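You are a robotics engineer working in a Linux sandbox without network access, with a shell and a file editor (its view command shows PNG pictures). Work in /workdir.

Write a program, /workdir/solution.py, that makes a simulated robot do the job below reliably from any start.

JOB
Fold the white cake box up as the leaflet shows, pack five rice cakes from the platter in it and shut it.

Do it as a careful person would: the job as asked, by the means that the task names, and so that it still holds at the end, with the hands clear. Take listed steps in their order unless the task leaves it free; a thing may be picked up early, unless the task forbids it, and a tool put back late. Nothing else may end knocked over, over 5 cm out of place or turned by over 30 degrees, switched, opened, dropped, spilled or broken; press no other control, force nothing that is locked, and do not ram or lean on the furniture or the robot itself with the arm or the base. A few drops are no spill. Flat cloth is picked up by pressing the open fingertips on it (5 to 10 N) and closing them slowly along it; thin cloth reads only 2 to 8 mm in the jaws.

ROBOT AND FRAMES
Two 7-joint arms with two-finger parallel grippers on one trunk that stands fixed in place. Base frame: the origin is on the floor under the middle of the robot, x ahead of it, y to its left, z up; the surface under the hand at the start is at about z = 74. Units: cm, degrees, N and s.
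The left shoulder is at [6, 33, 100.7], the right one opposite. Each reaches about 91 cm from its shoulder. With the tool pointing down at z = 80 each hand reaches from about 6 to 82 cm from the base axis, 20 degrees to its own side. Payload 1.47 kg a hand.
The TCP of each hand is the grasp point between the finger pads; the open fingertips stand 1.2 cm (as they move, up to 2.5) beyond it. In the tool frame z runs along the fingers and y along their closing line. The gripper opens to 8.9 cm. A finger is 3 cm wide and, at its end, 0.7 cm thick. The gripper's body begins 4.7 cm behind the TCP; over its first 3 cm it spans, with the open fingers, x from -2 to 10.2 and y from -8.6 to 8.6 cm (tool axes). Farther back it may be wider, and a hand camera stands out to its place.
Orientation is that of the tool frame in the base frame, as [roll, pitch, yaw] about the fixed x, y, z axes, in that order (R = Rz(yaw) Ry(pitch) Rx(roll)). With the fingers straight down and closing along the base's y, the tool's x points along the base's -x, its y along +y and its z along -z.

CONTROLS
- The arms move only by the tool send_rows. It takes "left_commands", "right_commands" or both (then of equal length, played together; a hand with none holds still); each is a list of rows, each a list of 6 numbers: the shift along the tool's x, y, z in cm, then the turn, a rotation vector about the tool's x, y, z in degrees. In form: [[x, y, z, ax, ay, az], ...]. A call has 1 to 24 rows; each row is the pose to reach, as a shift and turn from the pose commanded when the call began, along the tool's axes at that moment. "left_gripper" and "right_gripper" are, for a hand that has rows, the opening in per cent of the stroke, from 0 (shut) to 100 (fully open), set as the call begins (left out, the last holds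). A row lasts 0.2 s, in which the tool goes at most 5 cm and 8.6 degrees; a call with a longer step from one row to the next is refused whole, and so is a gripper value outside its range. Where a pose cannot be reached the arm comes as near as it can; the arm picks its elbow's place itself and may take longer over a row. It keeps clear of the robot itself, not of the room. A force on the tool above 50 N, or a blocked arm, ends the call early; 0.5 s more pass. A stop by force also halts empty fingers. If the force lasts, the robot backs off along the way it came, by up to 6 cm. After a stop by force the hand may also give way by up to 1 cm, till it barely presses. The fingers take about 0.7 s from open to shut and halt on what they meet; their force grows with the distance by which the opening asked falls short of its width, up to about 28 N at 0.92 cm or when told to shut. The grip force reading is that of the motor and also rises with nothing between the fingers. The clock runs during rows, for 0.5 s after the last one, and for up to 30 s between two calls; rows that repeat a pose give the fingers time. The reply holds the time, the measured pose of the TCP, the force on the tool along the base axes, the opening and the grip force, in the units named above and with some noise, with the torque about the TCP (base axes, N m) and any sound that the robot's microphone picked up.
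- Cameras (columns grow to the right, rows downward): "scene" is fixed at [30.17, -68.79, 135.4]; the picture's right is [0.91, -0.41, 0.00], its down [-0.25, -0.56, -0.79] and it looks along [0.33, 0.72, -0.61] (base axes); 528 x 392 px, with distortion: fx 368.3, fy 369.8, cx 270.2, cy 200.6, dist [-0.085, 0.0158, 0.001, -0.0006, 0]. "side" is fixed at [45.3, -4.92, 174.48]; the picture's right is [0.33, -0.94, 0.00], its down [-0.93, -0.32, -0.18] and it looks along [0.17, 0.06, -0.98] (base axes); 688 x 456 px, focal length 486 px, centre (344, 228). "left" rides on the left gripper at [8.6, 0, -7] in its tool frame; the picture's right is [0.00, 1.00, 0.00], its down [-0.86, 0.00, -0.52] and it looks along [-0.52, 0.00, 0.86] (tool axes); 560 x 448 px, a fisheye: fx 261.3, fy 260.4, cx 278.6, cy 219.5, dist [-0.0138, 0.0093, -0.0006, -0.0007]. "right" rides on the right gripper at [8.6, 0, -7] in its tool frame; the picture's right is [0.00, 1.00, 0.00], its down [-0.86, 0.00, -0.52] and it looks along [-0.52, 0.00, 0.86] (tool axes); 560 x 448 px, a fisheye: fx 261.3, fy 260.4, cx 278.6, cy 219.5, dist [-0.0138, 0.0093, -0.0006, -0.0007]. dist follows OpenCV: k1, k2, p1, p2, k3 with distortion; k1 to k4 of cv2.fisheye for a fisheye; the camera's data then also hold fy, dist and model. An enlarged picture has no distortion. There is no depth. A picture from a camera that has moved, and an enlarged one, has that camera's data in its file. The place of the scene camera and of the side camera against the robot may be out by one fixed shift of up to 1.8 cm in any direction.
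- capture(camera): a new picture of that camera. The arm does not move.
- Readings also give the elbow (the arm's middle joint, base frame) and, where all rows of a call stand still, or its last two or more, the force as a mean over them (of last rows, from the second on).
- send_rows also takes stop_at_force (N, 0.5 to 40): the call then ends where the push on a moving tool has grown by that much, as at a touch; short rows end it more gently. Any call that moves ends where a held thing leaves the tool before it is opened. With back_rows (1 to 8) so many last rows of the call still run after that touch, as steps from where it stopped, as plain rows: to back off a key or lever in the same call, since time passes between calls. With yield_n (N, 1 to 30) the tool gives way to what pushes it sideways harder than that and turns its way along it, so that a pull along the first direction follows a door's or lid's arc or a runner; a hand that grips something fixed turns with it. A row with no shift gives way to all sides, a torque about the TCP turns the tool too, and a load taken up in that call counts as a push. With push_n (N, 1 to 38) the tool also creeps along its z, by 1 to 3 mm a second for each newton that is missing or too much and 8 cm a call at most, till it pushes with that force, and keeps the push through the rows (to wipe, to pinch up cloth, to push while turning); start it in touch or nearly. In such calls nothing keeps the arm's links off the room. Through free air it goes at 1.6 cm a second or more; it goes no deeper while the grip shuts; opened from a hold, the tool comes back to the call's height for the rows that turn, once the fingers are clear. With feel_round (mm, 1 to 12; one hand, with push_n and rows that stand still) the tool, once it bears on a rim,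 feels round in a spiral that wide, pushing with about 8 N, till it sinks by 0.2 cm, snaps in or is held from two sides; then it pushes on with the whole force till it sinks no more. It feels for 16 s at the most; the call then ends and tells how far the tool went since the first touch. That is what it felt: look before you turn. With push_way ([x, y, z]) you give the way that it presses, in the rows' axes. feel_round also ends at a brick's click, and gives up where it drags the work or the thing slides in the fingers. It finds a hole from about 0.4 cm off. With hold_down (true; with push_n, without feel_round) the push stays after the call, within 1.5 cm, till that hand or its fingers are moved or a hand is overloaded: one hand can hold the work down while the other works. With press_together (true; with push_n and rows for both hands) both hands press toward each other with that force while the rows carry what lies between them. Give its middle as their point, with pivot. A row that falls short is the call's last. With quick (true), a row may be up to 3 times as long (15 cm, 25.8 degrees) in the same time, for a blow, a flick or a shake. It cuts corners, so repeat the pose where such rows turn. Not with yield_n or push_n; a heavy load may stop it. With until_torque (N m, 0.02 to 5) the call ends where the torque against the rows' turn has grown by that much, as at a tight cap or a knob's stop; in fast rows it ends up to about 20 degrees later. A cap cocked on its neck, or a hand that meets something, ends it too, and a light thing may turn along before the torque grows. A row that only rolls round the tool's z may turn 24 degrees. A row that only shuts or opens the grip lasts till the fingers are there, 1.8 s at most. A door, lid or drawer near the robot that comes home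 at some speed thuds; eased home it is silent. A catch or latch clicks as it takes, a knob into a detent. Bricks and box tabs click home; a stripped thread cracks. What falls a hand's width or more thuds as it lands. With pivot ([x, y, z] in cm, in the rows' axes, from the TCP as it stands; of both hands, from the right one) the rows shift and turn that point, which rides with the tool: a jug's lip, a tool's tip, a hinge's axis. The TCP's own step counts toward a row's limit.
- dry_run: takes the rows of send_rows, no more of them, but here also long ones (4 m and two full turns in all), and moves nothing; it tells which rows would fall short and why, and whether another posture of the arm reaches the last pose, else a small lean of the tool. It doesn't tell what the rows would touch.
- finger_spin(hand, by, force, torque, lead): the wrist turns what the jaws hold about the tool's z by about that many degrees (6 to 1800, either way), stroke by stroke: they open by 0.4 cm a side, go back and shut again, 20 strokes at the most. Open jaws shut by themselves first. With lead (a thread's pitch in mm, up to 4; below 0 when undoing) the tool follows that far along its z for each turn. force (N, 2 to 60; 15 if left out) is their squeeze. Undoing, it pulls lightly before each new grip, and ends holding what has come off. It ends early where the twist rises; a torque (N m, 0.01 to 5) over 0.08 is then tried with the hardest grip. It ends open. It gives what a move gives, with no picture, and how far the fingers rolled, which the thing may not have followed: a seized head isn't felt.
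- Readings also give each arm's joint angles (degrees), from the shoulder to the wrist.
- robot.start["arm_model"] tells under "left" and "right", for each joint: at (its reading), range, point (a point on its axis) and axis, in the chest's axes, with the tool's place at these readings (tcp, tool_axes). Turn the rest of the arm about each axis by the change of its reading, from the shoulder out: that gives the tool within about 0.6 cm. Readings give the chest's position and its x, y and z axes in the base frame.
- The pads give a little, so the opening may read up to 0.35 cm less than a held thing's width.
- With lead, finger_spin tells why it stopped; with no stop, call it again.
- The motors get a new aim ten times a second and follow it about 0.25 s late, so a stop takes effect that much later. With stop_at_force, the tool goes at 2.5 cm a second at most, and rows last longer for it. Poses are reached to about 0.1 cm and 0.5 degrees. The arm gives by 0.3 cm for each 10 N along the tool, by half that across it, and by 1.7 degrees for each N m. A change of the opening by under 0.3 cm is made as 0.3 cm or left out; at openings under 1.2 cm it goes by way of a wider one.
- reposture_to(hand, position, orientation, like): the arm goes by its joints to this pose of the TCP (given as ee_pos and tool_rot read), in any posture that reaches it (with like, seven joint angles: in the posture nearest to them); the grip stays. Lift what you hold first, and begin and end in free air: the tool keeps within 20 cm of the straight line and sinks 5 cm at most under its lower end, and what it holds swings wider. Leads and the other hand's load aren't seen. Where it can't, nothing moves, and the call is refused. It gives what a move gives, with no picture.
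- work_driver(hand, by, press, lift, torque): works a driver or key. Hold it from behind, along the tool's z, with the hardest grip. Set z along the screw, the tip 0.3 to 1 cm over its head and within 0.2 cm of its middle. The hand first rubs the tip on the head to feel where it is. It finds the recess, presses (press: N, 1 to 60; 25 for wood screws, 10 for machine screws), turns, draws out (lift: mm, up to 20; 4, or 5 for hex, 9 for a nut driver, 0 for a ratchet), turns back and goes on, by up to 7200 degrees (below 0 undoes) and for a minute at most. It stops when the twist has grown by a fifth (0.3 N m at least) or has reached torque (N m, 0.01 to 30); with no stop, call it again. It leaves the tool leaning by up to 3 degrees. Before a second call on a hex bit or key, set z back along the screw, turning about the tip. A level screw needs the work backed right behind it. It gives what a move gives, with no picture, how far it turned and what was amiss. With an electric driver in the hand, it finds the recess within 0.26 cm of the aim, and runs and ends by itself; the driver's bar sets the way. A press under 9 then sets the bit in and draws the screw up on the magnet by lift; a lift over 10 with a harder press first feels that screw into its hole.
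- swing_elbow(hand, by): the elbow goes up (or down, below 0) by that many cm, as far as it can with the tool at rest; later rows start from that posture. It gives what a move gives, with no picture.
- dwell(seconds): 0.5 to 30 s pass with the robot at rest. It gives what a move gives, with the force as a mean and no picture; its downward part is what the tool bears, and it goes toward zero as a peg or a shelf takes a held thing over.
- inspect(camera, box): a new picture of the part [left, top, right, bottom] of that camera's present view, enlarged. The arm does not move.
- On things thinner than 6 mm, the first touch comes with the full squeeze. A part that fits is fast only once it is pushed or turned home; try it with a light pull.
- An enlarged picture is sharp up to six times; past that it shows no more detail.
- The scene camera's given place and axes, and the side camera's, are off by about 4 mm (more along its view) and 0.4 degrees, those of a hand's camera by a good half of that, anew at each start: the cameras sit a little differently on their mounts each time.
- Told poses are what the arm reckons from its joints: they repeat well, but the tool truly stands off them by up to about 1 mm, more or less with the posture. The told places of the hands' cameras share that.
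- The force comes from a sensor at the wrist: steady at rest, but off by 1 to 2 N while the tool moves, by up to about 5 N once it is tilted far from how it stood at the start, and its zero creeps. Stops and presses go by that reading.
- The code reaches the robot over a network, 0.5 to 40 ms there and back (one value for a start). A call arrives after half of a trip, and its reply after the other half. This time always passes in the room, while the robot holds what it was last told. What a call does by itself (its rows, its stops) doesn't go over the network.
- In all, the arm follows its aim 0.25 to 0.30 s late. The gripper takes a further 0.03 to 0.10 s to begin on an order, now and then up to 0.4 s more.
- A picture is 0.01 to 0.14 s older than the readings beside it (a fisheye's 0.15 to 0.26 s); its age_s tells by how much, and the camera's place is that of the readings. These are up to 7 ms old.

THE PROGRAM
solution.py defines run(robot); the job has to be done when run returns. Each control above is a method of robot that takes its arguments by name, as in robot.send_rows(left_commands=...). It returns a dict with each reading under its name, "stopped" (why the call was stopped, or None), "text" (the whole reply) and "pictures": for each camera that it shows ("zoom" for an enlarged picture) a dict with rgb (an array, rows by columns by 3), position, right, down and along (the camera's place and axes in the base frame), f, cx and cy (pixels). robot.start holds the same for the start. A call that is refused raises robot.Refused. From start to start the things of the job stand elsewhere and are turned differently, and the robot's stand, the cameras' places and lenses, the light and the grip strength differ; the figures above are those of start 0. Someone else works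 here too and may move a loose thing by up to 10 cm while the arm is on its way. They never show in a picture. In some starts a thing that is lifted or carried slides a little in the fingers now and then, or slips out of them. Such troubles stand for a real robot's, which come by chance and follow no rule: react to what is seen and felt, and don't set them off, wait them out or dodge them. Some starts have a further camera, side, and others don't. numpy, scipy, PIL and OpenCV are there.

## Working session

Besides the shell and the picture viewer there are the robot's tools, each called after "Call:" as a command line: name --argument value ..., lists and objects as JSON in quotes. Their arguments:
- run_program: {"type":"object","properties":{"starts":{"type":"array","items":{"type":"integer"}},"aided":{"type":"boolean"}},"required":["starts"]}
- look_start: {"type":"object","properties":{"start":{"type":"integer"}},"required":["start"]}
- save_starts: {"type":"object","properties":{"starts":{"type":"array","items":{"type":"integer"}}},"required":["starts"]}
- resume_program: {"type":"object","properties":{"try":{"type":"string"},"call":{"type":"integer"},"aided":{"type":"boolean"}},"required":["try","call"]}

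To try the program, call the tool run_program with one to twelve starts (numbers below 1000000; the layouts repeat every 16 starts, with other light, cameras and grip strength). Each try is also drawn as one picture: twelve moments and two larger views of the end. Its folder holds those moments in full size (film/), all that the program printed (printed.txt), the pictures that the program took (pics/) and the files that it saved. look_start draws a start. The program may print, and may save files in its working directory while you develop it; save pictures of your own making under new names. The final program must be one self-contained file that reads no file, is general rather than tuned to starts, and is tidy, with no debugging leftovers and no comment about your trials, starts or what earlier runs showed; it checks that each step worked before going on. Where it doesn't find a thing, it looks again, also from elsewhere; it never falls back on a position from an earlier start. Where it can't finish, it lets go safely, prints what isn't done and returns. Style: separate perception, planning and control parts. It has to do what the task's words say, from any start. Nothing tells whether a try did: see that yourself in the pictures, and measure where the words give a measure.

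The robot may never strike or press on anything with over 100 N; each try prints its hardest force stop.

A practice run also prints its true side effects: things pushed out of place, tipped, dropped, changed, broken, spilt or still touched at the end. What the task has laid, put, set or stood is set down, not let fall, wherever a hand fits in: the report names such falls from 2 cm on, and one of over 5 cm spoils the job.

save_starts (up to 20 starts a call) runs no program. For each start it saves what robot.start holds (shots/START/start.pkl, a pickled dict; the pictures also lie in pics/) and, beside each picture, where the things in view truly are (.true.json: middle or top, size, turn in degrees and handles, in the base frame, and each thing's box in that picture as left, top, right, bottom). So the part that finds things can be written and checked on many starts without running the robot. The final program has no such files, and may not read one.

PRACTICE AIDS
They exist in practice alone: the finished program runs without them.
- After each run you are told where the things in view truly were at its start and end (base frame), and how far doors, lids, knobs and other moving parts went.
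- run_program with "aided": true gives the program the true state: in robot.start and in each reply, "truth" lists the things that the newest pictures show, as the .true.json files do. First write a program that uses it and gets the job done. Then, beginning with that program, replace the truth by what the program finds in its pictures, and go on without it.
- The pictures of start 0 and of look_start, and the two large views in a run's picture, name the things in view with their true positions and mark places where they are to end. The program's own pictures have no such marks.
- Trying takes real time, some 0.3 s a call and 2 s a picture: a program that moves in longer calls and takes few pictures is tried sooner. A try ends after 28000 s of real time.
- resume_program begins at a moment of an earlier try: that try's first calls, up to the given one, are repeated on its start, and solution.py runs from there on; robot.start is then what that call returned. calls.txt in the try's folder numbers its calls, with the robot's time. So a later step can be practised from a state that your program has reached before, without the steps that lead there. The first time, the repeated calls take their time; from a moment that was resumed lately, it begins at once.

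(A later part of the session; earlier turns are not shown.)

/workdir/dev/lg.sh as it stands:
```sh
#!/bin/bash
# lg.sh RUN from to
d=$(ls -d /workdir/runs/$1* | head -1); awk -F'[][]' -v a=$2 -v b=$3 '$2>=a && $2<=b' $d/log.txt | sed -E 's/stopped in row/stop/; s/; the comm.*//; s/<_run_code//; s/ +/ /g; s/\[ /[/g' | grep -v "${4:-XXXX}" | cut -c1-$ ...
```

```bash
cd /workdir && cat src/40_arms.py src/30_planning.py
```

```text
# ======================================================================================
# Control of the arms
# ======================================================================================

MAX_ROWS = 24
ARM_STIFFNESS = 35        # N for each cm that a hand is pressed down


class Arms:
    """Sends the hands along paths of poses and keeps the robot's latest readings."""

    def __init__(self, robot):
        self.robot, self.readings = robot, dict(robot.start)
        self.aim = {hand: self.pose(hand) for hand in HANDS}
        self.clicks = 0
        self.holder = None    # the hand that holds the box down
        self.carrier = None   # the hand that holds a cake

    def call(self, control, **arguments):
        try:
            reply = getattr(self.robot, control)(**arguments)
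        except self.robot.Refused as refusal:
            raise Setback(f"{control} was refused: {refusal}") from refusal
        self.readings.update(reply)
        self.clicks += sum(line.count("click") for line in reply["text"].splitlines() if "heard" in line)
        return reply

    def pose(self, hand):
        turn = Rotation.from_euler("xyz", self.readings[f"{hand}_tool_rot"], degrees=True)
        return Pose(vec(*self.readings[f"{hand}_ee_pos"]), turn.as_matrix())

    def force(self, hand):
        return vec(*self.readings[f"{hand}_wrist_force"])

    def opening(self, hand):
        return self.readings[f"{hand}_gripper_width"]

    def roll(self, hand):
        return self.readings[f"{hand}_joint angles"][6] * (1 if hand == "left" else -1)

    def posture(self, hand):
        return Postures(hand, [self.pose(hand)], self.opening(hand))

    def spheres(self):
        return np.vstack([self.posture(hand).spheres[0] for hand in HANDS])

    def rows(self, paths, step, turn):
        """Paths of equal length cut into rows, each with a pose for every moving hand."""
        rows, last = [], self.aim
        for poses in zip(*paths.values()):
            goal = dict(zip(paths, poses))
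            shifts = {hand: goal[hand].p - last[hand].p for hand in paths}
            turns = {hand: rotation_vector(goal[hand].R @ last[hand].R.T) for hand in paths}
            count = 1 + int(max(max(norm(shifts[hand]) / step, norm(turns[hand]) / turn) for hand in paths))
            for share in np.arange(1, count + 1) / count:
                rows.append({hand: Pose(last[hand].p + share * shifts[hand],
                                        rotation(share * turns[hand]) @ last[hand].R) for hand in paths})
            last = goal
        return rows

    def send(self, rows, openings, options):
        arguments = {f"{hand}_gripper": float(np.clip(100 * width / STROKE, 0, 100)) for hand, width in openings.items()}
        for hand in rows[0]:
            p, R = self.aim[hand]
            arguments[f"{hand}_commands"] = [
                [*((row[hand].p - p) @ R).tolist(), *rotation_vector(R.T @ row[hand].R).tolist()] for row in rows]
        return self.call("send_rows", **arguments, **options)

    def move(self, paths, step=3.0, turn=7.0, openings=None, **options):
        """Play the hands' paths together.  Gives False if a touch ended them early."""
        rows, openings, restarts = self.rows(paths, step, turn), openings or {}, 0
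        while rows:
            batch, rows = rows[:MAX_ROWS], rows[MAX_ROWS:]
            reply = self.send(batch, openings, options)
            stopped, short = reply["stopped"], "out of reach" in reply["text"]
            self.aim.update({hand: self.pose(hand) for hand in paths} if stopped or short else batch[-1])
            if stopped and "left the tool" in stopped and restarts < 4:
                done = int(re.search(r"row (\d+)|$", stopped).group(1) or 1) - 1
                rows, restarts = batch[min(done, len(batch) - 1):] + rows, restarts + 1
            elif stopped and "as much as was asked" in stopped:
                return False
            elif stopped:
                raise Setback(stopped)
            elif short and any(self.misses(hand, batch[-1][hand]) for hand in paths):
                raise Setback("a pose is out of reach")
            else:
                openings = {}
            if rows and (stopped or short):
                rows = self.rows({hand: [row[hand] for row in rows] for hand in paths}, step + 0.1, turn + 0.1)
        return True

    def misses(self, hand, goal):
        pose = self.pose(hand)
        return norm(pose.p - goal.p) > 1.0 or norm(rotation_vector(pose.R @ goal.R.T)) > 4

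    def grip(self, hand, opening):
        self.move({hand: [self.aim[hand]] * 3}, openings={hand: opening})

    def grip_softly(self, hand, width, squash):
        """Close on a soft thing of some width in short steps, until it is squashed by about that much."""
        for _ in range(8):
            if self.opening(hand) > width - squash + 0.16:
                self.send([{hand: self.aim[hand]}], {hand: min(self.opening(hand) - 0.32, width + 0.07)}, {})
                self.aim[hand] = self.pose(hand)

    def travel(self, hand, poses, opening=None):
        """Go through free air with the elbow up, and come to rest."""
        elbow, wanted = vec(*self.readings[f"{hand}_elbow"]), self.posture(hand).elbow[0]
        if norm(wanted - elbow) > 2.5 and wanted[2] - elbow[2] > 0.3:
            self.call("swing_elbow", hand=hand, by=float(max(1.0, wanted[2] - elbow[2])))
            self.aim[hand] = self.pose(hand)
        self.move({hand: poses + poses[-1:]}, 4.0, 8.3, {} if opening is None else {hand: opening})
        self.aim[hand] = self.pose(hand)

    def press(self, hand, force):
        """Lower a hand that hovers just over something until it presses with about that force."""
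        start, free, self.holder = self.pose(hand), self.force(hand), hand
        lack = force
        for _ in range(6):
            self.move({hand: [self.aim[hand].shifted(-Z * lack / ARM_STIFFNESS)] * 3}, 0.4)
            lack = force - (self.force(hand) - free)[2]
            if abs(lack) < 0.15 * force:
                return
            if start.p[2] - self.pose(hand).p[2] > 1.5:
                break
        raise Setback("the holding finger finds nothing to press on")

    def withdraw(self, hand, distance=HOVER):
        """Rise a little, then draw back along the fingers."""
        risen = hover(self.aim[hand], 0.7).shifted(Z * 1.0)
        self.holder = None if hand == self.holder else self.holder
        self.move({hand: [risen] + [hover(risen, distance - 1.7)] * 2})
        self.aim[hand] = self.pose(hand)

    def wait(self, seconds):
        self.call("dwell", seconds=seconds)
# ======================================================================================
# Planning
#
# First the fingers' paths for each kind of fold, in the box frame; then the choice of
# hands, places and routes.
# ======================================================================================

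HOVER = 7.0               # a hand waits this far back along its fingers
FOLDING_PLACE = vec(47, -12, 165)   # where both arms reach the walls well
CLOSING_PLACE = vec(47, -3, 165)    # and where they reach the lid well
OVERLOOK = {"left": Pose(vec(52, 22, 104), pointing_down(X)),
            "right": Pose(vec(52, -20, 104), pointing_down(X))}
LOOKOUT = {"left": Pose(vec(44, 24, 100), pointing_down(Y)),
           "right": Pose(vec(44, -42, 100), pointing_down(-Y))}


def hover(pose, distance=HOVER):
    return pose.shifted(-distance * pose.R[:, 2])


class EdgeFold:
    """Paths of a pad that lifts a flat panel by its edge and bends it over."""

    WIDE, NARROW, TILT = 6.0, 2.5, 4.5

    def __init__(self, name, width, flip):
        self.name, self.width = name, width
        self.hinge, self.out = PANELS[name].hinge * (1, 1, 0), PANELS[name].out
        self.camera = flip * np.cross(self.out, Z)
        self.opening = self.WIDE
        self.start = self.pad(width + 0.8, 0.8)

    def pad(self, distance, height, opening=WIDE, tilt=TILT, side=1):
        R = pointing_down(self.camera, tilt, self.out)
        return pad_at(self.hinge + self.out * distance + Z * height, R, opening, side * self.out)

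    def lifting(self, overtravel, top):
        arc = [(self.width * cos(a), self.width * sin(a) + 0.1) for a in np.arange(top, 2, -3)[::-1]]
        return [self.pad(d - overtravel, z) for d, z in [(self.width, 0.2), *arc]]

    def releasing(self):
        return [self.pad(self.width + 0.6, z) for z in (0.6 * self.width, 0.2)]

    def raising(self):
        path = [(0.77, 0.04), (0.71, 0.17), (0.6, 0.33), (0.46, 0.46), (0.25, 0.48), (0.1, 0.5)]
        return [self.pad(d * self.width, z * self.width) for d, z in path]

    def bending(self, angle):
        arm = self.width - 0.95
        return self.pad(arm * cos(angle) + CARD / 2 * sin(angle),
                        arm * sin(angle) + CARD / 2 * (1 - cos(angle)), self.NARROW)

    def keys(self):
        wide = [hover(self.start), self.start, *self.lifting(1.2, 44)[::7], self.raising()[-1]]
        return [(wide, self.WIDE), ([self.bending(a) for a in (110, 150)], self.NARROW)]


class RollOver(EdgeFold):
    """Paths that stand the front wall up and roll the inner wall over the ears."""

    STRADDLE = 4.7

    def __init__(self, flip):
        super().__init__("front", WALL + WALL_TOP + INNER, flip)

    def curling(self):
        path = [(5.8, 5.8), (3.8, 6.8), (1.5, 7.3), (-1, 7.4)]
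        return [self.pad(d, z, tilt=min(14, 8 + 3 * k)) for k, (d, z) in enumerate(path)]

    def letting_go(self):
        return [self.pad(d, z, tilt=14) for d, z in ((1.5, 7.4), (5, 7.6), (8, 9), (15, 9))]

    def straddling(self):
        path = [(11, 4), (7.2, 4.4), (5, 5.7), (3, 6.6), (1, 7.1), (-1, 7.1), (-3.2, 6.3)]
        return [self.pad(d, z, self.STRADDLE, 30, -1) for d, z in path]

    def rolling(self):
        """Poses and openings that keep one finger behind the wall and turn the inner wall down."""
        steps = []
        for angle, tilt in ((0, 30), (20, 22), (40, 12), (55, 5)):
            d = -WALL_TOP * sin(45 + angle / 2) - 3.4 * cos(angle) - CARD / 2 * sin(angle)
            z = WALL + CARD / 2 + WALL_TOP * cos(45 + angle / 2) - 3.4 * sin(angle) + CARD / 2 * cos(angle)
            opening = (CARD / 2 - d) / cos(tilt)
            steps.append((self.pad(d, z, opening, tilt, -1), opening))
        return steps

    def pinch(self, height, opening):
        """Jaws over the double wall, with the outer finger on its outside."""
        return self.pad(CARD / 2, height, opening, 0)

    def on_rim(self, across, height):
        return tips_at(vec(across, FRONT_Y, RIM_Z + height), pointing_down(self.camera))

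    def keys(self):
        wide = [hover(self.start), self.start, *self.curling()[1::2], self.letting_go()[-1]]
        return [(wide, self.WIDE), (self.straddling()[::2], self.STRADDLE), ([self.pinch(0.9, 3)], 3)]


class EarFold:
    """Paths of open jaws that sweep an ear in and press it over, against its side wall."""

    OPENING, PEAK = 4.2, 148

    def __init__(self, side, end, flip):
        self.side, self.end, self.R = side, end, pointing_down(flip * Y)
        self.opening = self.OPENING
        self.tip = EAR_Y + EAR[end]
        self.start = self.jaws(16.6, self.tip + 0.1)
        self.pressing = 0.45 + EAR[end] * sin(self.PEAK)

    def jaws(self, across, along, opening=OPENING):
        return pad_at(vec(self.side * across, self.end * along, 2), self.R, opening, self.side * X)

    def sweeping(self):
        path = [(13, self.tip - 0.1), (10.1, self.tip - 1.4), (10.1, 8), (8.85, 6.5)]
        return [self.jaws(*point) for point in path] + [self.pressed(self.OPENING)]

    def pressed(self, opening):
        return self.jaws(8.85, 8.3 - 0.8 * EAR[self.end], opening)

    def keys(self):
        return [([hover(self.start), self.start, *self.sweeping(), hover(self.pressed(3))], self.OPENING)]


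class FlapLift:
    """Paths of a hand that takes the lid by its flap and lifts it off the table."""

    def __init__(self, flip):
        self.R = pointing_down(flip * X)
        self.opening = 5.5
        self.start = tips_at(vec(0, FLAP_Y + 1, 1.6), self.R, self.opening)

    def raised(self, angle):
        grip = tips_at(vec(0, FLAP_Y, 1.6), self.R)
        return grip.turned(PANELS["flap"].hinge, X * (-10 - 0.6 * angle)).turned(PANELS["back"].hinge, X * angle)

    def keys(self):
        return [([hover(self.start), self.start], self.opening), ([self.raised(a) for a in (30, 55)], 0)]


class LidPush:
    """Paths of the hand behind the lid: one finger pushes the lid, the other backs the wall."""

    FORK, LEAN, MOST_LEAN = 8.0, 50, 65

    def __init__(self, flip):
        self.camera = flip * X
        self.opening = 0.0
        self.start = self.finger(FLAP_Y + 4, 3, self.LEAN, 0)

    def finger(self, y, z, lean, opening):
        return pad_at(vec(0, y, z), pointing_down(self.camera, lean, Y), opening, -Y)

    def standing_up(self):
        arc = [(10, 19.5), (20, 19), (30, 19), (40, 19), (50, 19), (60, 19), (70, 18.5), (80, 17), (88, 15)]
        return [self.finger(END_Y + r * cos(a), r * sin(a), self.LEAN, 0) for a, r in arc]

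    def lowering(self, slope):
        """The pose that holds the lid at that angle over the tray, with the arm's give allowed for."""
        arm, slope = np.interp(slope, [0, 15, 45, 60, 92], [7.7, 7.5, 7.1, 7.3, 10]), slope - 2
        ahead, up = arm * cos(slope) - CARD / 2 * sin(slope), arm * sin(slope) + CARD / 2 * (1 + cos(slope))
        lean = min(self.MOST_LEAN, bearing(vec(ahead + 0.2, up + 0.8)))
        return self.finger(END_Y - ahead, WALL + up, lean, self.FORK)

    def keys(self):
        return [([self.start, *self.standing_up()[::4]], 0), ([self.lowering(a) for a in (92, 60, 0)], self.FORK)]


class FlapTuck:
    """Paths of the hand before the box: it holds the tray down and tucks the flap in."""

    SLOPE = 27            # of the lid, when the hand leaves the tray for the flap

    def __init__(self, flip):
        self.R = pointing_down(flip * X, 55, -Y)
        self.opening = 0.0
        self.start = lowest_at(vec(0, FRONT_Y + 0.35, RIM_Z + 0.4), self.R)

    def corner(self, y, z):
        """The pose that puts the fingertips' upper edge there."""
        return tips_at(vec(0, y, z) - self.R[:, 1] * np.sign(self.R[1, 1]) * FINGER_THICKNESS, self.R)

    def tucking(self, slope, droop):
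        """The pose that makes the flap droop by that angle when the lid has that slope."""
        y, z = END_Y - LID * cos(slope), WALL + CARD / 2 + LID * sin(slope)
        arm = min(2.3, (z - RIM_Z - 1.25) / max(sin(droop), 0.1))
        return self.corner(y - arm * cos(droop) - CARD / 2 * sin(droop), z - arm * sin(droop) + CARD / 2 * cos(droop))

    def above_flap(self):
        return [self.corner(FRONT_Y - 7, 13), self.tucking(self.SLOPE, 0).shifted(Z * 2)]

    def guiding(self):
        """Slopes of the lid, and the poses that lead the flap down behind the front wall."""
        return [(slope, self.tucking(slope, min(100, 70 + 2.2 * slope))) for slope in np.linspace(self.SLOPE, 9, 10)]

    def keys(self):
        return [([hover(self.start), self.start, *self.above_flap()], 0)]


class Pinch:
    """Jaws that take a standing wall, to slide the box by it."""

    def __init__(self, name, flip):
        out = PANELS[name].out
        wall = vec(0, FRONT_Y, 2.2) if name == "front" else vec(*PANELS[name].hinge[:2], 2.0)
        self.R = pointing_down(flip * np.cross(out, Z))
        self.opening = 4.0
        self.start = tips_at(wall + 0.3 * out * (name != "front"), self.R, self.opening)
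        self.grip = tips_at(wall, self.R)

    def keys(self):
        return [([hover(self.start), self.start], self.opening)]


class Team(NamedTuple):
    """One hand works while the other holds the box down."""
    hand: str
    task: object
    hold: Pose
    margin: float


class Planner:
    """Chooses hands, poses and routes that keep the arms in reach and clear."""

    def __init__(self, site):
        self.site = site

    @staticmethod
    def box_spheres(box):
        """Small spheres over those parts of the box that stand up from the table."""
        points = [vec(0, 0, -100)[None]]
        for name in PANELS:
            corners = box.corners(name)
            middle = corners.mean(0)
            for size in (1, 0.75, 0.5, 0.25) if name == "lid" else (1,):
                points.append(along_polygon(middle + size * (corners - middle), 1.2))
        points = np.vstack(points)
        points = box.to_base(points[abs(points[:, 2]) > 0.8])
        return np.column_stack([points, np.full(len(points), CARD / 2)])

    def margin(self, postures):
        """For each pose, how far it stays from the arm's limits and the things on the table."""
        return np.minimum(postures.ease, 2 * self.site.headroom(postures))

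    def sweep(self, hand, task, box):
        """The least margin of a hand over a task's key poses, and the room that it takes."""
        postures = [Postures(hand, [box.pose(pose) for pose in poses], opening) for poses, opening in task.keys()]
        margin = min(min(self.margin(each).min(), 4) - 0.002 * abs(each.roll).max() for each in postures)
        return margin, np.vstack([each.spheres for each in postures])

    def choose_hand(self, box, tasks, hands=HANDS):
        return max(itertools.product(hands, tasks), key=lambda option: self.sweep(*option, box)[0])

    def choose_pair(self, box, rear_tasks, front_tasks):
        """A hand for the lid with its task, and the other hand's task at the front wall."""
        def margin(option):
            hand, rear, front = option
            return min(self.sweep(hand, rear, box)[0], self.sweep(OTHER[hand], front, box)[0])
        return max(itertools.product(HANDS, rear_tasks, front_tasks), key=margin)

    def choose_team(self, box, tasks, spot):
        """The best team for one of some tasks, with the other hand pressing on a spot."""
        stances = [(lean, pointing_down(heading(camera), lean, heading(towards)))
                   for lean in (0, 14, 27) for towards in range(0, 360, 45 if lean else 360)
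                   for camera in range(0, 360, 30)]
        holds = [lowest_at(vec(*spot, CARD + 0.4), R) for _, R in stances]
        awkward = 0.02 * np.array([lean for lean, _ in stances])
        walls, best = self.box_spheres(box), None
        for hand in HANDS:
            down, up = (Postures(OTHER[hand], [box.pose(hover(hold, back)) for hold in holds]) for back in (0, HOVER))
            own = np.min([self.margin(down), self.margin(up), 2 * down.gap_to(walls) + 1], 0)
            for task in tasks:
                margin, room = self.sweep(hand, task, box)
                if best and margin < best.margin:
                    continue
                score = np.minimum(np.min([own, down.gap_to(room), up.gap_to(room) + 0.5], 0), margin)
                score = score - awkward - 0.002 * abs(down.roll)
                if not best or score.max() > best.margin:
                    best = Team(hand, task, holds[np.argmax(score)], score.max())
        return best

    def viewpoint(self, box, point, hands=HANDS):
        """A hand, and the pose from which its camera looks down on a point."""
        poses = [Pose(point + Z * 21 - heading(a) * 3, pointing_down(heading(a), lean, -heading(a)))
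                 for lean in (0, 15, -15) for a in range(0, 360, 15)]
        upright = np.array([-pose.R[2, 2] for pose in poses])
        scores = {}
        for hand in hands:
            postures = Postures(hand, poses, 6.5)
            margin = np.minimum(self.margin(postures), postures.gap_to(self.box_spheres(box)))
            scores[hand] = np.minimum(margin, 4) + 30 * upright - 0.003 * abs(postures.roll) - 0.02 * postures.stretch
        hand = max(scores, key=lambda hand: scores[hand].max())
        return hand, poses[np.argmax(scores[hand])]

    def work_place(self, box, wanted):
        """The free place nearest to the wanted one at which the box hardly overhangs the table."""
        outline = box.at([0, 0, wanted[2]]).to_base(box.edge_points(2.0))
        shifts = np.array(list(itertools.product(np.arange(-6, 6.1, 0.5), np.arange(-16, 10.1, 0.5), [0])))
        points = outline + (shifts + wanted * (1, 1, 0))[:, None]
        lack = np.maximum(3.5 - self.site.read(self.site.room, points).min(1), 0)
        lack += np.maximum(-4 - self.site.read(self.site.support, points).min(1), 0)
        return wanted + shifts[np.argmin(norm(shifts) + 5 * lack)]

    def slide(self, box, goal, pinches):
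        """A hand, its pinch and the places through which it slides the box to a goal."""
        goal = vec(*goal[:2], box.place[2] + wrap(goal[2] - box.place[2]))
        outline, travel = box.edge_points(1.5), goal - box.place
        ways = []
        for dx, dy, share in itertools.product(range(-12, 13, 4), range(-16, 17, 4), (0.1, 0.5, 0.9)):
            via = box.place + travel * (0.5, 0.5, share) + (dx, dy, 0)
            places = np.vstack([np.linspace(box.place, via, 12), np.linspace(via, goal, 12)[1:]])
            points = np.array([box.at(place).to_base(outline) for place in places])
            room = np.minimum(self.site.read(self.site.room, points), points[..., 0] - 13).min(1)
            length = norm(np.diff(places[:, :2], axis=0)).sum() + 10 * abs(share - 0.5)
            ways.append((0.05 * length + np.sum(np.maximum(2.5 - room, 0) ** 2), places))
        best = None
        for (cost, places), hand, pinch in itertools.product(sorted(ways, key=lambda way: way[0])[:25], HANDS, pinches):
            postures = Postures(hand, [box.at(place).pose(pinch.grip) for place in places])
            margin = min(self.margin(postures).min(), self.sweep(hand, pinch, box)[0])
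            cost += 5 * max(2 - margin, 0) ** 2 + 1000 * (abs(np.diff(postures.roll)).max() > 90)
            if not best or cost < best[0]:
                best = cost, hand, pinch, places
        return best[1:]

    @staticmethod
    def crossing(hand, start, goal, roll):
        """Poses between two poses that roll the wrist, now at `roll`, the way it can go."""
        def outward(p, tilt):
            return bearing(p - SHOULDER[hand] + 22 * rotation(tilt)[:, 2])

        def split(pose):
            axis = np.cross(-Z, pose.R[:, 2])
            tilt = axis / max(norm(axis), 1e-9) * np.degrees(np.arccos(np.clip(-pose.R[2, 2], -1, 1)))
            return tilt, wrap(bearing(rotation(-tilt) @ pose.R[:, 0]) - outward(pose.p, tilt))

        (tilt0, roll0), (tilt1, roll1) = split(start), split(goal)
        roll0 += 360 * round((roll - roll0) / 360)
        count = int(max(abs(roll1 - roll0) / 7, norm(goal.p - start.p) / 3, norm(tilt1 - tilt0) / 4)) + 1
        poses = []
        for share in np.arange(1, count + 1) / count:
            p, tilt = start.p + share * (goal.p - start.p), tilt0 + share * (tilt1 - tilt0)
            camera = heading(outward(p, tilt) + roll0 + share * (roll1 - roll0))
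            poses.append(Pose(p, rotation(tilt) @ pointing_down(camera)))
        return poses

    def route(self, hand, start, goal, roll, opening, other, walls):
        """The cost, the least gap and the poses of the best way up, over and down to a goal."""
        options = []
        for height in (0, 12, 16, 21, 27, 33):
            up, over = (pose.shifted(Z * max(0, self.site.table + height - pose.p[2])) for pose in (start, goal))
            poses = [start.shifted(rise) for rise in np.linspace(0, up.p - start.p, 4)[1:] if rise[2] > 0]
            poses += self.crossing(hand, up, over, roll)
            poses += [goal.shifted(rise) for rise in np.linspace(over.p - goal.p, 0, 4)[1:] if over.p[2] > goal.p[2]]
            postures = Postures(hand, poses, opening)
            gaps = np.min([postures.gap_to(other), postures.gap_to(walls), self.site.headroom(postures)], 0)
            reach = (64.5 - postures.stretch).min()
            cost = np.sum(np.maximum(2 - gaps, 0) ** 2) + 10 * max(1 - reach, 0) ** 2 + 0.03 * len(poses)
            options.append((cost, gaps.min(), poses))
        return min(options, key=lambda option: option[0])

    def routes(self, box, poses, rolls, openings, goals):
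        """Legs (hand, poses) that bring the hands to their goals, one hand at a time."""
        direct = [list(order) for order in itertools.permutations(goals.items())]
        detours = [[(hand, LOOKOUT[hand])] + order for hand in HANDS for order in direct if order[0][0] != hand]
        walls, best = self.box_spheres(box), None
        for order in direct + detours:
            now, rolled, legs, total, least = dict(poses), dict(rolls), [], 0, np.inf
            for hand, goal in order:
                other = Postures(OTHER[hand], [now[OTHER[hand]]], openings[OTHER[hand]]).spheres
                cost, gap, way = self.route(hand, now[hand], goal, rolled[hand], openings[hand], other, walls)
                now[hand], rolled[hand] = goal, 0
                legs, total, least = legs + [(hand, way)], total + cost + 1, min(least, gap)
            if not best or total < best[0]:
                best = total, least, legs
        return best[1:]

    @staticmethod
    def cake_grip(cake, R):
        return tips_at(cake + Z * (0.7 + FINGER_WIDTH / 4 * abs(R[2, 0])), R, CAKE_WIDTH)

    @staticmethod
    def cake_room(pose, opening, others):
        """How far the fingers of a grip stay from the other cakes."""
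        if not len(others):
            return np.inf
        tips = [pose.p + pose.R @ (x, y * (opening / 2 + FINGER_THICKNESS), 2) for x in (-1.5, 0, 1.5) for y in (-1, 1)]
        return cdist(np.array(tips)[:, :2], np.array(others)[:, :2]).min() - CAKE_WIDTH / 2

    def cake_place(self, box, packed):
        """A free place on the box's floor: one of the neat ones if possible."""
        spare = list(itertools.product(np.arange(-5, 5.1, 0.5), np.arange(-3.4, 4.4, 0.5)))

        def room(place):
            point = box.to_base(vec(*place, CARD))
            fingers = self.cake_room(self.cake_grip(point, box.axes @ pointing_down(X)), 5, packed)
            return min([fingers + 0.3] + [norm((point - cake)[:2]) - CAKE_WIDTH for cake in packed])

        return next((place for place in CAKE_PLACES if room(place) > 0.2), None) or max(spare, key=room)

    def cake_stances(self, box, hand, cake, others, headings):
        """Grips of a hand on a cake, each with its margin and its wrist's roll."""
        stances = list(itertools.product((0, 15, -15, 30, -30), headings))
        poses = [self.cake_grip(cake, pointing_down(heading(a), lean, heading(a))) for lean, a in stances]
        down, up = (Postures(hand, [hover(pose, back) for pose in poses], 6.5) for back in (0, HOVER))
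        room = [3 * self.cake_room(pose, 6.5, others) + 2 for pose in poses]
        clear = 2 * np.minimum(self.site.headroom(down, PLATTER_HEIGHT + CAKE_HEIGHT), down.gap_to(self.box_spheres(box)))
        margins = np.minimum(np.min([down.ease, up.ease, room, clear + 1], 0), 3)
        return poses, margins - 0.05 * abs(np.array(stances)[:, 0]), down.roll

    def choose_grip(self, box, cake, others):
        """The hand and the grip with which a cake is best taken."""
        best = None
        for hand in HANDS:
            poses, margins, rolls = self.cake_stances(box, hand, cake, others, range(0, 360, 15))
            scores = margins - 0.004 * abs(rolls) + 0.2 * (hand == "left")
            if not best or scores.max() > best[0]:
                best = scores.max(), hand, poses[np.argmax(scores)]
        return best[1:]

    def choose_release(self, box, hand, place, roll):
        """The hand's pose, in the box frame, that sets a cake down at a place."""
        point = box.to_base(vec(*place, CARD))
        poses, margins, rolls = self.cake_stances(box, hand, point, [], box.place[2] + vec(0, 180))
        best = poses[np.argmax(margins - 0.004 * abs(rolls - roll))]
        return Pose(box.to_box(best.p), box.axes.T @ best.R)

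    def carrying(self, hand, box, start, goal, roll):
        """Poses that carry a cake to above its place, as low as the way allows."""
        def at_height(pose, height):
            return pose.shifted(Z * (goal.p[2] - CARD + height - pose.p[2]))

        poses = []
        for pose in [start, *self.crossing(hand, start, goal, roll)]:
            near = np.all(abs(box.to_box(pose.p)[:2]) < vec(SIDE_X, END_Y) + 9)
            poses.append(at_height(pose, 1.1 + (RIM_Z if near else PLATTER_HEIGHT + CAKE_HEIGHT)))
        return poses
```

View /workdir/runs/059_start2/film.png

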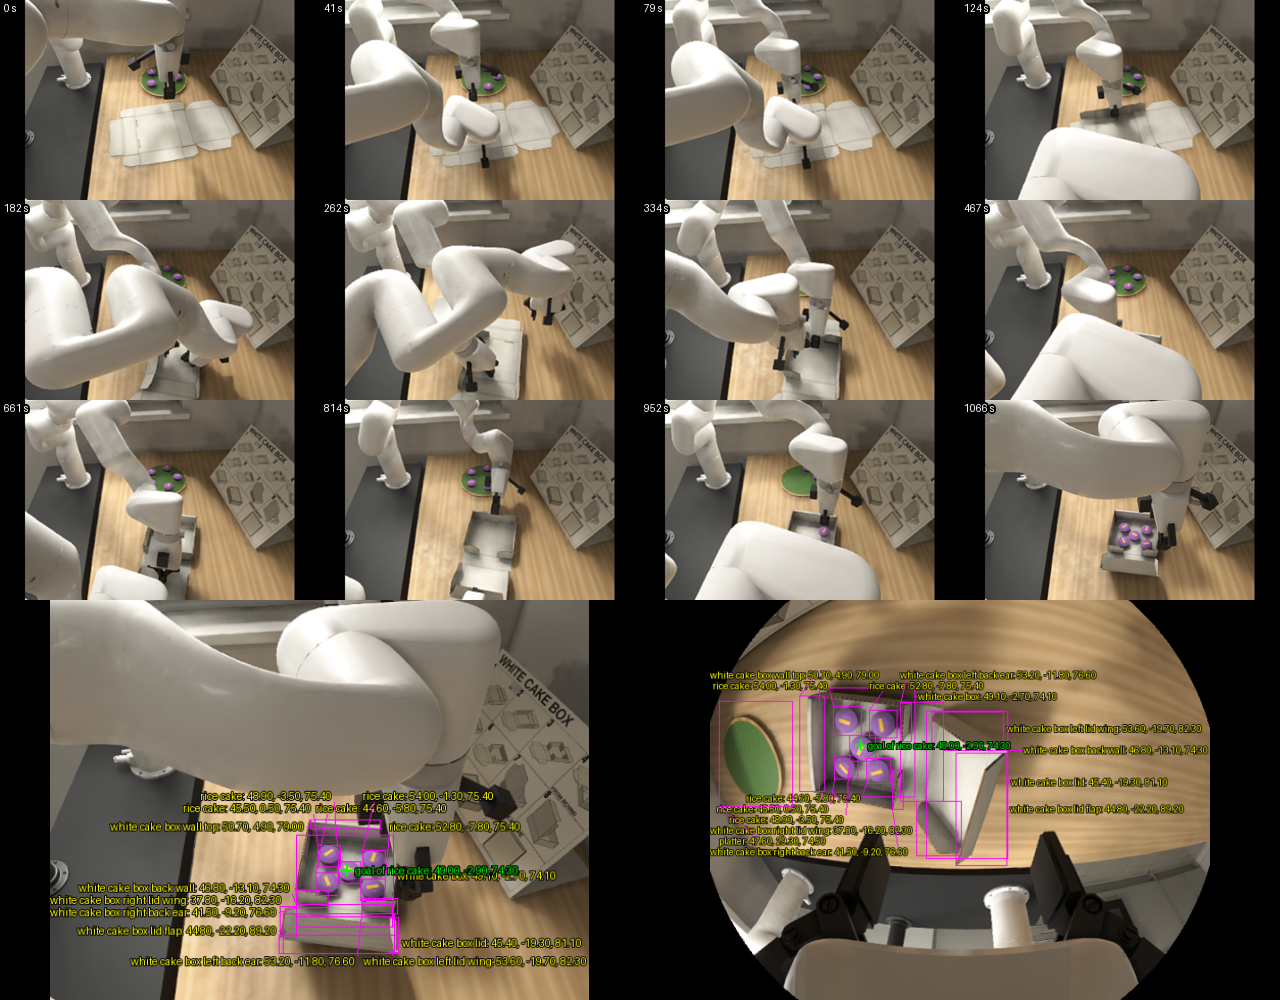

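```bash
cd /workdir && W=210 bash dev/lg.sh 059_start2 355 430; echo ......;  W=210 bash dev/lg.sh 059_start2 562 600; cat dev/dbg.py
```

```text
[355] look moved 0.21 0.67/31 [47.67 -3.62 164.74] err [-0.1 -0.2 -0.3] true [47.8, -3.4, 74.2] 165.0 tilt 0
[355] fold flap=65 clear 33 true flap=65
[355] === done 10 err [-0.1 -0.2 -0.3] true [47.8, -3.4, 74.2] 165.0 tilt 0 belief front=91 top=78 inner=98 flap=65 s+=94 w+=92 e++=86 e+-=88 s-=89 w-=95 e-+=89 e--=87 true front=90 top=81 inner=98 flap=65 s+=8
[355] === step 11 lift the lid
[355] route gap 3.0 [('left', 19), ('right', 2)]
[356] travel<go_to l p[-0.11 -14.8 11.46] F[0.1 0.2 0. ] w0.0/21.9 
[357] travel<go_to r p[0.07 29.22 10.7 ] F[0.1 0.9 0.2] w5.52/0.0 
[359] look moved 0.07 0.72/98 [47.67 -3.58 164.55] err [-0.1 -0.2 -0.5] true [47.8, -3.4, 74.2] 165.0 tilt 0
[360] descend<engage l p[-0.04 -14.88 11.47] F[-0. 0.1 0. ] w0.0/21.9 
[361] feel<descend l p[-0. -9.1 7.42] F[-0.3 -0.1 0.1] w0.0/22.1 
[362] press<engage l p[-0.04 -9.12 6.97] F[0.1 0.2 0.1] w0.0/22.7 
[363] press<engage l p[-0.04 -9.1 6.92] F[3.2 -1. 8.3] w0.0/22.5 
[364] press<engage l p[-0.05 -9.11 6.91] F[4.2 -1.4 10.8] w0.0/22.3 
[365] press<engage l p[-0.05 -9.11 6.91] F[4.2 -1.5 14.4] w0.0/22.9 
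[367] look moved 0.02 0.71/94 [47.68 -3.6 164.56] err [-0.2 -0.2 -0.4] true [47.9, -3.4, 74.2] 165.0 tilt 0
[368] descend<engage r p[-0.06 29.21 10.89] F[0.1 1. 0.1] w5.52/0.0 H14 
[369] feel<descend r p[0.01 29.27 3.79] F[0. 0.7 0. ] w5.52/0.1 H14 
[370] lift_lid r p[0.02 28.99 4.02] F[0.4 1.2 0.9] w0.27/24.3 H13 flap=81 
[371] lift_lid r p[-0.08 18.84 20.39] F[0.8 2.6 0.2] w0.27/24.8 H13 lid=42 flap=40 
[372] wait<lift_lid l p[-0.22 -9.32 6.88] F[0.3 -2.4 12.3] w0.0/22.4 r p[-0.12 18.86 20.39] F[0. 2.2 0.1] w0.27/24.7 
[373] lift_lid r p[-0.09 25.39 14.16] F[-0.6 0.7 -0.1] w0.27/25.0 H12 lid=26 flap=58 
[374] grip<lift_lid r p[-0.08 25.4 14.16] F[0.1 0.9 -0.1] w3.0/0.2 H12 lid=22 
[375] withdraw<disengage r p[-0.07 25.2 21.1 ] F[0. 0.9 -0.4] w3.0/0.1 H12 
[376] withdraw<disengage l p[0.04 -14.04 10.69] F[-0.4 0.2 -0.1] w0.0/22.9 
[378] look moved 0.28 0.71/51 [47.71 -3.34 164.42] err [-0.1 -0. 0.4] true [47.8, -3.3, 74.1] 164.0 tilt 0
[378] fold back=14 clear 141 true 
[378] === done 11 err [-0.1 -0. 0.4] true [47.8, -3.3, 74.1] 164.0 tilt 0 belief front=91 top=78 inner=98 back=14 flap=64 s+=90 w+=92 e++=87 e+-=88 s-=88 w-=95 e-+=86 e--=85 true front=90 top=81 inner=98 lid=22
[378] === step 12 raise the lid
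[378] route gap 4.5 [('left', 1), ('right', 14)]
[379] travel<go_to l p[-0.01 -14.82 11.43] F[-0.4 0.2 0. ] w0.0/22.6 
[380] travel<go_to r p[-0.03 39.43 9.07] F[0.3 0.5 -0.4] w0.0/22.7 lid=17 
[382] look moved 0.07 0.66/53 [47.74 -3.38 164.33] err [-0.1 -0.1 0.3] true [47.8, -3.3, 74.1] 164.0 tilt 0
[383] descend<engage l p[-0.06 -14.87 11.42] F[-0.2 0.1 0. ] w0.0/22.3 
[384] feel<descend l p[-0.01 -9.12 7.47] F[-0.1 0.1 0.1] w0.0/22.2 
[385] press<engage l p[0. -9.11 7. ] F[-0.2 0.1 0.3] w0.0/22.5 
[386] press<engage l p[-0.03 -9.11 6.91] F[2. -1. 6.7] w0.0/22.1 
[387] press<engage l p[-0.05 -9.13 6.87] F[3.4 -1.7 10.4] w0.0/22.2 
[388] press<engage l p[-0.07 -9.14 6.82] F[3. -1.5 13. ] w0.0/22.0 
[390] look moved 0.07 0.66/44 [47.74 -3.43 164.25] err [-0.1 -0.1 0.2] true [47.8, -3.3, 74.1] 164.0 tilt 0
[391] descend<engage r p[0.1 39.51 9.08] F[-0.2 0.8 -0.2] w0.0/23.2 H14 
[392] feel<descend r p[0.07 34.11 4.59] F[-0.2 0.6 -0.2] w0.0/22.6 H12 
[393] raise_lid r p[-0.02 14.12 18.62] F[-0.3 1.3 -0.5] w0.0/22.3 H12 front=90 lid=72 
[394] raise_lid r p[-0.07 10.62 16.67] F[-0. 2.4 1.4] w0.0/22.8 H11 lid=90 
[395] wait<raise_lid l p[-0.16 -9.19 6.81] F[0.6 -0.4 11.7] w0.0/22.0 r p[-0.04 10.63 16.65] F[-0.2 1.9 0.7] w0.0/22.6 
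[396] raise_lid r p[-0.01 26.6 11.07] F[0.5 3.3 2.2] w0.0/22.4 H11 lid=31 flap=100 
[397] withdraw<disengage r p[0.04 31.07 15.89] F[0.1 0.4 -0.3] w0.0/22.6 H11 lid=35 flap=65 
[398] withdraw<disengage l p[-0.02 -14.11 10.63] F[-0. 0.5 0.3] w0.0/22.9 
[400] look moved 0.34 0.67/31 [47.75 -3.18 164.76] err [-0.1 -0.1 -0.2] true [47.8, -3.1, 74.1] 165.0 tilt 0
[400] fold back=28 clear 64 true 
[400] route gap 5.3 [('left', 1), ('right', 4)]
[401] travel<go_to l p[0.08 -14.78 11.45] F[-0.2 0. 0. ] w0.0/22.3 
[403] travel<go_to r p[-0.01 39.48 9.01] F[-0.1 0.4 -0.1] w0.0/22.6 
[405] look moved 0.10 0.62/41 [47.7 -3.13 164.64] err [-0.1 -0. -0.4] true [47.8, -3.1, 74.1] 165.0 tilt 0
[406] descend<engage l p[-0.09 -14.87 11.4 ] F[-0.3 0.2 -0.1] w0.0/22.8 
[407] feel<descend l p[0.01 -9.15 7.46] F[0.2 0.5 0.3] w0.0/22.3 
[408] press<engage l p[0. -9.16 7.02] F[-0.2 0.4 0.3] w0.0/23.0 
[409] press<engage l p[-0.01 -9.16 6.91] F[2.7 -0.6 7.5] w0.0/22.1 
[410] press<engage l p[-0.04 -9.07 6.85] F[3.9 -0.8 10.8] w0.0/22.1 
[411] press<engage l p[-0.06 -9.05 6.82] F[4.2 -0.9 12.8] w0.0/22.7 
[412] press<engage l p[-0.04 -9.07 6.81] F[4.8 -0.4 14.3] w0.0/21.8 top=84 inner=96 
[414] look moved 0.16 0.63/35 [47.71 -3.25 164.38] err [-0.1 -0.1 -0.6] true [47.8, -3.1, 74.1] 165.0 tilt 0
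[415] descend<engage r p[-0.04 39.45 9.15] F[0.1 0.5 -0.4] w0.0/22.4 H14 
[416] feel<descend r p[0.05 34.06 4.64] F[0.2 0.6 -0.3] w0.0/22.4 H14 
[417] raise_lid r p[0.12 14.07 18.57] F[-0.5 0.9 0.8] w0.0/22.9 H14 top=85 inner=94 lid=79 flap=76 
[418] raise_lid r p[0.11 10.32 17.02] F[1.7 -0.2 7.3] w0.0/22.5 H13 lid=97 flap=109 
[419] wait<raise_lid l p[-0.01 -9.15 6.78] F[2.6 0.4 13.3] w0.0/22.5 r p[0.1 10.33 17.02] F[1.6 -0.4 7.6] w0.0/22.4 
[420] raise_lid r p[0. 26.53 11.13] F[-0.1 2.2 0.8] w0.0/22.0 H14 lid=27 flap=101 
[421] withdraw<disengage r p[0.05 31.04 15.95] F[-0. 0.4 -0.2] w0.0/22.3 H13 lid=38 flap=65 
[422] withdraw<disengage l p[0.05 -14.17 10.62] F[0.2 0.4 0.1] w0.0/22.4 
[424] look moved 0.17 0.68/34 [47.78 -3.16 164.7 ] err [-0.1 -0.1 -0.3] true [47.9, -3.1, 74.1] 165.0 tilt 0
[424] fold back=31 clear 88 true 
[424] === done 12 err [-0.1 -0.1 -0.3] true [47.9, -3.1, 74.1] 165.0 tilt 0 belief front=91 top=78 inner=98 back=31 flap=77 s+=92 w+=97 e++=85 e+-=88 s-=89 w-=93 e-+=88 e--=85 true front=89 top=86 inner=93 lid=
[424] === step 13 pack cake 1
[424] route gap 5.4 [('left', 14), ('right', 13)]
[425] travel<go_to l p[11.63 -30.14 21.05] F[0.1 0.7 0.2] w0.0/22.2 back=2 
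[427] travel<go_to r p[-6.65 38.46 26.03] F[0.1 0.7 -0.3] w0.0/22.8 
[428] cakes left [42.1 33.4] [49.8 35.6] [49.3 22.4] [54.4 28.8] [41.7 25.3] err 0.2 0.2 0.2 0.3 0.2
[428] route gap 5.9 [('left', 4)]
[429] travel<go_to l p[13.43 -25.82 11.04] F[0. 0.6 0.2] w6.51/0.0 
[430] take_cake<pack_cake l p[13.44 -25.83 11.05] F[-0.1 0.5 0.4] w6.51/0.0 
......
[562] look moved 0.18 0.61/78 [47.75 -3.27 164.46] err [-0.1 -0.1 -0.5] true [47.9, -3.2, 74.1] 165.0 tilt 0
[562] cakes left [44.4 0.2] [51.2 -8.6] [47.5 -4.1] [52.7 -2.1] [43.1 -6.2] err 0.2 0.3 0.2 0.2 0.3
[562] === done 17 err [-0.1 -0.1 -0.5] true [47.9, -3.2, 74.1] 165.0 tilt 0 belief front=91 top=78 inner=98 back=32 flap=84 s+=90 w+=100 e++=86 e+-=89 s-=89 w-=95 e-+=82 e--=84 true front=89 top=86 inner=93 lid
[562] === step 18 shut the lid
[562] route gap 6.4 [('left', 14), ('right', 15)]
[563] travel<go_to l p[-0.02 -14.9 11.43] F[0.2 0.1 -0.2] w0.0/21.0 
[564] travel<go_to r p[0.03 39.47 9.1 ] F[0.4 -0.2 -0.3] w0.0/22.5 
[566] look moved 0.17 0.59/41 0.60/42 0.23/29 0.24/30 [47.81 -3.14 164.3 ] err [-0.1 0.1 -0.7] true [47.9, -3.2, 74.1] 165.0 tilt 0
[567] descend<engage l p[0.06 -14.72 11.44] F[0.1 0.4 0.2] w0.0/21.9 
[568] feel<descend l p[0.01 -8.98 7.45] F[-0. 0.4 0. ] w0.0/20.6 
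[569] press<engage l p[0.06 -9.03 6.98] F[0.4 0.3 0.1] w0.0/21.3 
[570] press<engage l p[0.03 -9.03 6.87] F[3.1 -0.6 6.6] w0.0/20.9 
[571] press<engage l p[0.01 -9.02 6.86] F[4.8 -1.1 10.9] w0.0/20.4 
[572] press<engage l p[0.01 -9. 6.85] F[5.5 -1.2 13.2] w0.0/20.9 
[574] look moved 0.11 0.56/32 0.43/18 0.43/18 0.17/18 [47.78 -3.23 164.21] err [-0.1 -0. -0.8] true [47.9, -3.2, 74.1] 165.0 tilt 0
[575] descend<engage r p[0.02 39.43 9.03] F[0.4 -0.1 0. ] w0.0/23.2 H13 
[576] feel<descend r p[0.02 34.06 4.53] F[0.5 0. -0.2] w0.0/22.5 H13 
[577] shut_lid r p[0.17 14.05 18.46] F[-0.2 0.4 1.5] w0.0/22.7 H12 lid=81 flap=74 
[578] shut_lid r p[0.16 10.29 17.01] F[3. -1.7 11. ] w0.0/22.3 H12 lid=99 flap=113 
[579] shut_lid r p[0.18 11.39 12.02] F[0.9 0.9 2.4] w8.25/1.4 H13 lid=90 flap=100 
[580] feel<shut_lid r p[0.08 9.32 10.82] F[1.9 1.6 6.3] w8.25/2.0 H3 lid=101 flap=106 !! stop 8 (right hand): the force on the tool changed by as much as was asked
[580] SETBACK a finger met something on its way 
[581] withdraw<release l p[-0.06 -14.84 11.8 ] F[-0.2 0.8 0. ] w0.0/21.2 back=-0 e-+=87 
[581] route gap 3.1 [('left', 14), ('right', 17)]
[582] travel<go_to l p[2.76 -25.43 30.01] F[-0.1 0.9 0.2] w0.0/20.5 
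[583] travel<go_to r p[-8.5 15.24 29.63] F[0.7 0.2 -0.1] w7.95/0.1 back=5 lid=54 flap=66 
[585] look moved 1.93 0.70/25 0.72/24 [48.95 -2.75 167.47] err [-0.1 -0. -0.5] true [49.1, -2.7, 74.1] 168.0 tilt 0
[585] fold back=90 lid=90 clear 49 true back=5 lid=54
[585] === done 18 err [-0.1 -0. -0.5] true [49.1, -2.7, 74.1] 168.0 tilt 0 belief front=91 top=78 inner=98 back=90 lid=90 flap=75 s+=91 w+=97 e++=86 e+-=89 s-=89 w-=93 e-+=84 e--=85 true front=89 top=86 inner=9


# ---------------------------------------------------------------- development harness
import pickle, time, base64, zlib, traceback
np.set_printoptions(suppress=True, linewidth=200, precision=2)
DBG = dict(n=0, T={}, fresh={}, looks=[], log=open('log.txt', 'w'), cakes=[])
SD = {1: 'right', -1: 'left'}
TN = {'front': 'front wall', 'top': 'wall top', 'inner': 'inner wall', 'back': 'back wall', 'lid': 'lid', 'flap': 'lid flap'}
for s_ in SD:
    TN['side', s_] = SD[s_] + ' side'; TN['wing', s_] = SD[s_] + ' lid wing'
    TN['ear', s_, 1] = SD[s_] + ' back ear'; TN['ear', s_, -1] = SD[s_] + ' front ear'
def log(*a): print(f"[{DBG['n']}]", *a, file=DBG['log'], flush=True)
def note(r):
    if r.get('truth'):
        for t in r['truth']:
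            k = t['name'].replace('white cake box', '').strip() or 'box'; DBG['T'][k] = t; DBG['fresh'][k] = DBG['n']
        c = [t['centre'] for t in r['truth'] if t['name'] == 'rice cake']
        if c: DBG['cakes'] = c
def tang(): return {k: DBG['T'][v]['now'] for k, v in TN.items() if 'now' in DBG['T'].get(v, {})}
def short(k): return k if isinstance(k, str) else k[0][0] + ''.join('+-'[x < 0] for x in k[1:])
def angs(a): return ' '.join(f"{short(k)}={v:.0f}" for k, v in a.items() if abs(v) > 2)
def chg():
    a = tang(); o = DBG.get('old', {}); DBG['old'] = {k: v if abs(v - o.get(k, 0)) > 1.5 else o.get(k, 0) for k, v in a.items()}
    return ' '.join(f"{short(k)}={v:.0f}" for k, v in a.items() if abs(v - o.get(k, 0)) > 1.5)
_call = Arms.call
def call(self, control, **kw):
    try: r = _call(self, control, **kw)
    except Setback as e: log('REFUSED', e); raise
    DBG['n'] += 1; note(r)
    ex = [l for l in r['text'].split('\n') if not l.startswith(('clock', 'left_', 'right_', 'chest', 'truth')) and 'joints allow' not in l and 'so far' not in l]
    if control in ('send_rows', 'dwell'):
        hs = [h for h in HANDS if h + '_commands' in kw or control == 'dwell']; B = JOB.box
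        f = sys._getframe(1); st = []
        while f: st.append(f.f_code.co_name); f = f.f_back
        log('   ', '<'.join([x for x in st if x not in ('send', 'move', 'run', '<module>', 'follow', 'call', 'attempt')][:2]), *[f"{h[0]} p{B.to_box(self.pose(h).p) if B else ''} F{(self.force(h) @ B.axes).round(1) if B else ''} w{self.opening(h)}/{self.readings[h + '_grasp_force']}" for h in hs], *(['H%.0f' % self.force(self.holder)[2]] if self.holder and self.holder not in hs else []), chg(), '!! ' + ' | '.join(ex)[:200] if ex else '')
    return r
Arms.call = call
_view = View.__init__
def view_init(self, hand, picture, spheres, mount):
    _view(self, hand, picture, spheres, mount)
    B = JOB.box
    DBG['looks'].append(dict(n=DBG['n'], hand=hand, pic={k: v for k, v in picture.items() if k != 'rgb'}, spheres=spheres, mount=mount, step=DBG.get('step'),
        place=B and B.place, table=B and B.table, angles=B and dict(B.angles), unsure=set(JOB.unsure), tbox=DBG['T'].get('box'), tang=tang(), cakes=DBG['cakes'], platter=DBG['T'].get('platter')))
View.__init__ = view_init
def err():
    t = DBG['T'].get('box'); B = JOB.box
    return '' if not t or not B else f"err {np.r_[B.place[:2] - t['centre'][:2], wrap(B.place[2] - t['yaw'])].round(1)} true {t['centre']} {t['yaw']} tilt {t['tilt']}"
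_fit = fit_box
def fit_box(*a, **k):
    r = _fit(*a, **k); DBG.setdefault('fits', []).append('%.2f/%.0f' % r[1:]); return r
def wrapm(cls, name, after):
    old = getattr(cls, name)
    def new(self, *a, **k):
        r = old(self, *a, **k); after(self, r, *a, **k); return r
    setattr(cls, name, new)
wrapm(Job, 'locate', lambda s, r, *a, **k: log('  look moved %.2f' % r, *DBG.pop('fits', ''), s.box.place, err()))
_lf = likeliest_fold
def likeliest_fold(*a):
    r = _lf(*a); log('  fold', angs({k: r[0].angles[k] for k in a[2][0]}), 'clear %.0f' % r[1], 'true', angs({k: v for k, v in tang().items() if k in a[2][0]})); return r
_ch = cake_in_hand
def cake_in_hand(*a):
    r = _ch(*a); log('  in hand', r); return r
_fc = find_cakes
def find_cakes(v, *a):
    r = _fc(v, *a); log('  cakes', v.hand, *[c[:2].round(1) for c in r], 'err', *['%.1f' % min([norm(c[:2] - t[:2]) for t in DBG['cakes']] + [99]) for c in r]); return r
_si = Setback.__init__
def si(self, *a):
    _si(self, *a); log('SETBACK', *a, DBG.pop('fits', ''))
Setback.__init__ = si
wrapm(Planner, 'choose_team', lambda s, r, *a: log('  team', r.hand, getattr(r.task, 'name', ''), '%.1f' % r.margin))
wrapm(Planner, 'routes', lambda s, r, *a: log('  route gap %.1f' % r[0], [(h, len(p)) for h, p in r[1]]))
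import sys
def state(job): return dict(mounts=job.mounts, box=job.box and (job.box.place, job.box.table, job.box.angles), unsure=job.unsure, packed=job.packed, clicks=job.arms.clicks, aim={h: tuple(p) for h, p in job.arms.aim.items()}, site=job.planner and job.planner.site.__dict__)
def run(robot):
    global JOB
    job = JOB = Job(robot); note(robot.start); first = 0
    if RESUME:
        s = pickle.loads(zlib.decompress(base64.b64decode(RESUME))); first = s['step']; DBG['n'] = s['n']
        job.mounts, job.unsure, job.packed, job.arms.clicks = s['mounts'], s['unsure'], s['packed'], s['clicks']; job.box = Box(*s['box'])
        site = Site.__new__(Site); site.__dict__.update(s['site']); job.planner = Planner(site)
    steps = plan_steps(job)
    if 'experiment' in globals(): steps = [None] * first + [Step('experiment', partial(experiment, job), None)] + (steps[first + 1:] if globals().get('GO_ON') else [])
    t0 = time.time(); states = {}
    try:
        for i, step in list(enumerate(steps))[first:LAST]:
            name = step.name
            DBG['step'] = i; states[i] = pickle.dumps(dict(state(job), step=i, n=DBG['n'])); log('=== step', i, name)
            if RETRY and step.done:
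                if not attempt(job, step): print('FAILED', i, name); break
            else: step.action()
            log('=== done', i, err(), 'belief', angs(job.box.angles), 'true', angs(tang()), 'clicks', job.arms.clicks)
        else: states[i + 1] = pickle.dumps(dict(state(job), step=i + 1, n=DBG['n']))
        if LAST > 90: attempt(job, Step('away', job.stand_clear, job.hands_clear))
    except Exception as e:
        print('step', i, name, 'call', DBG['n'], repr(e)[:200]); log(traceback.format_exc())
    print('calls', DBG['n'], 'real %.0f s' % (time.time() - t0), 'clicks', job.arms.clicks, angs(tang()))
    pickle.dump(DBG['looks'], open('looks.pkl', 'wb')); open('states.z', 'wb').write(zlib.compress(pickle.dumps(states)))
```

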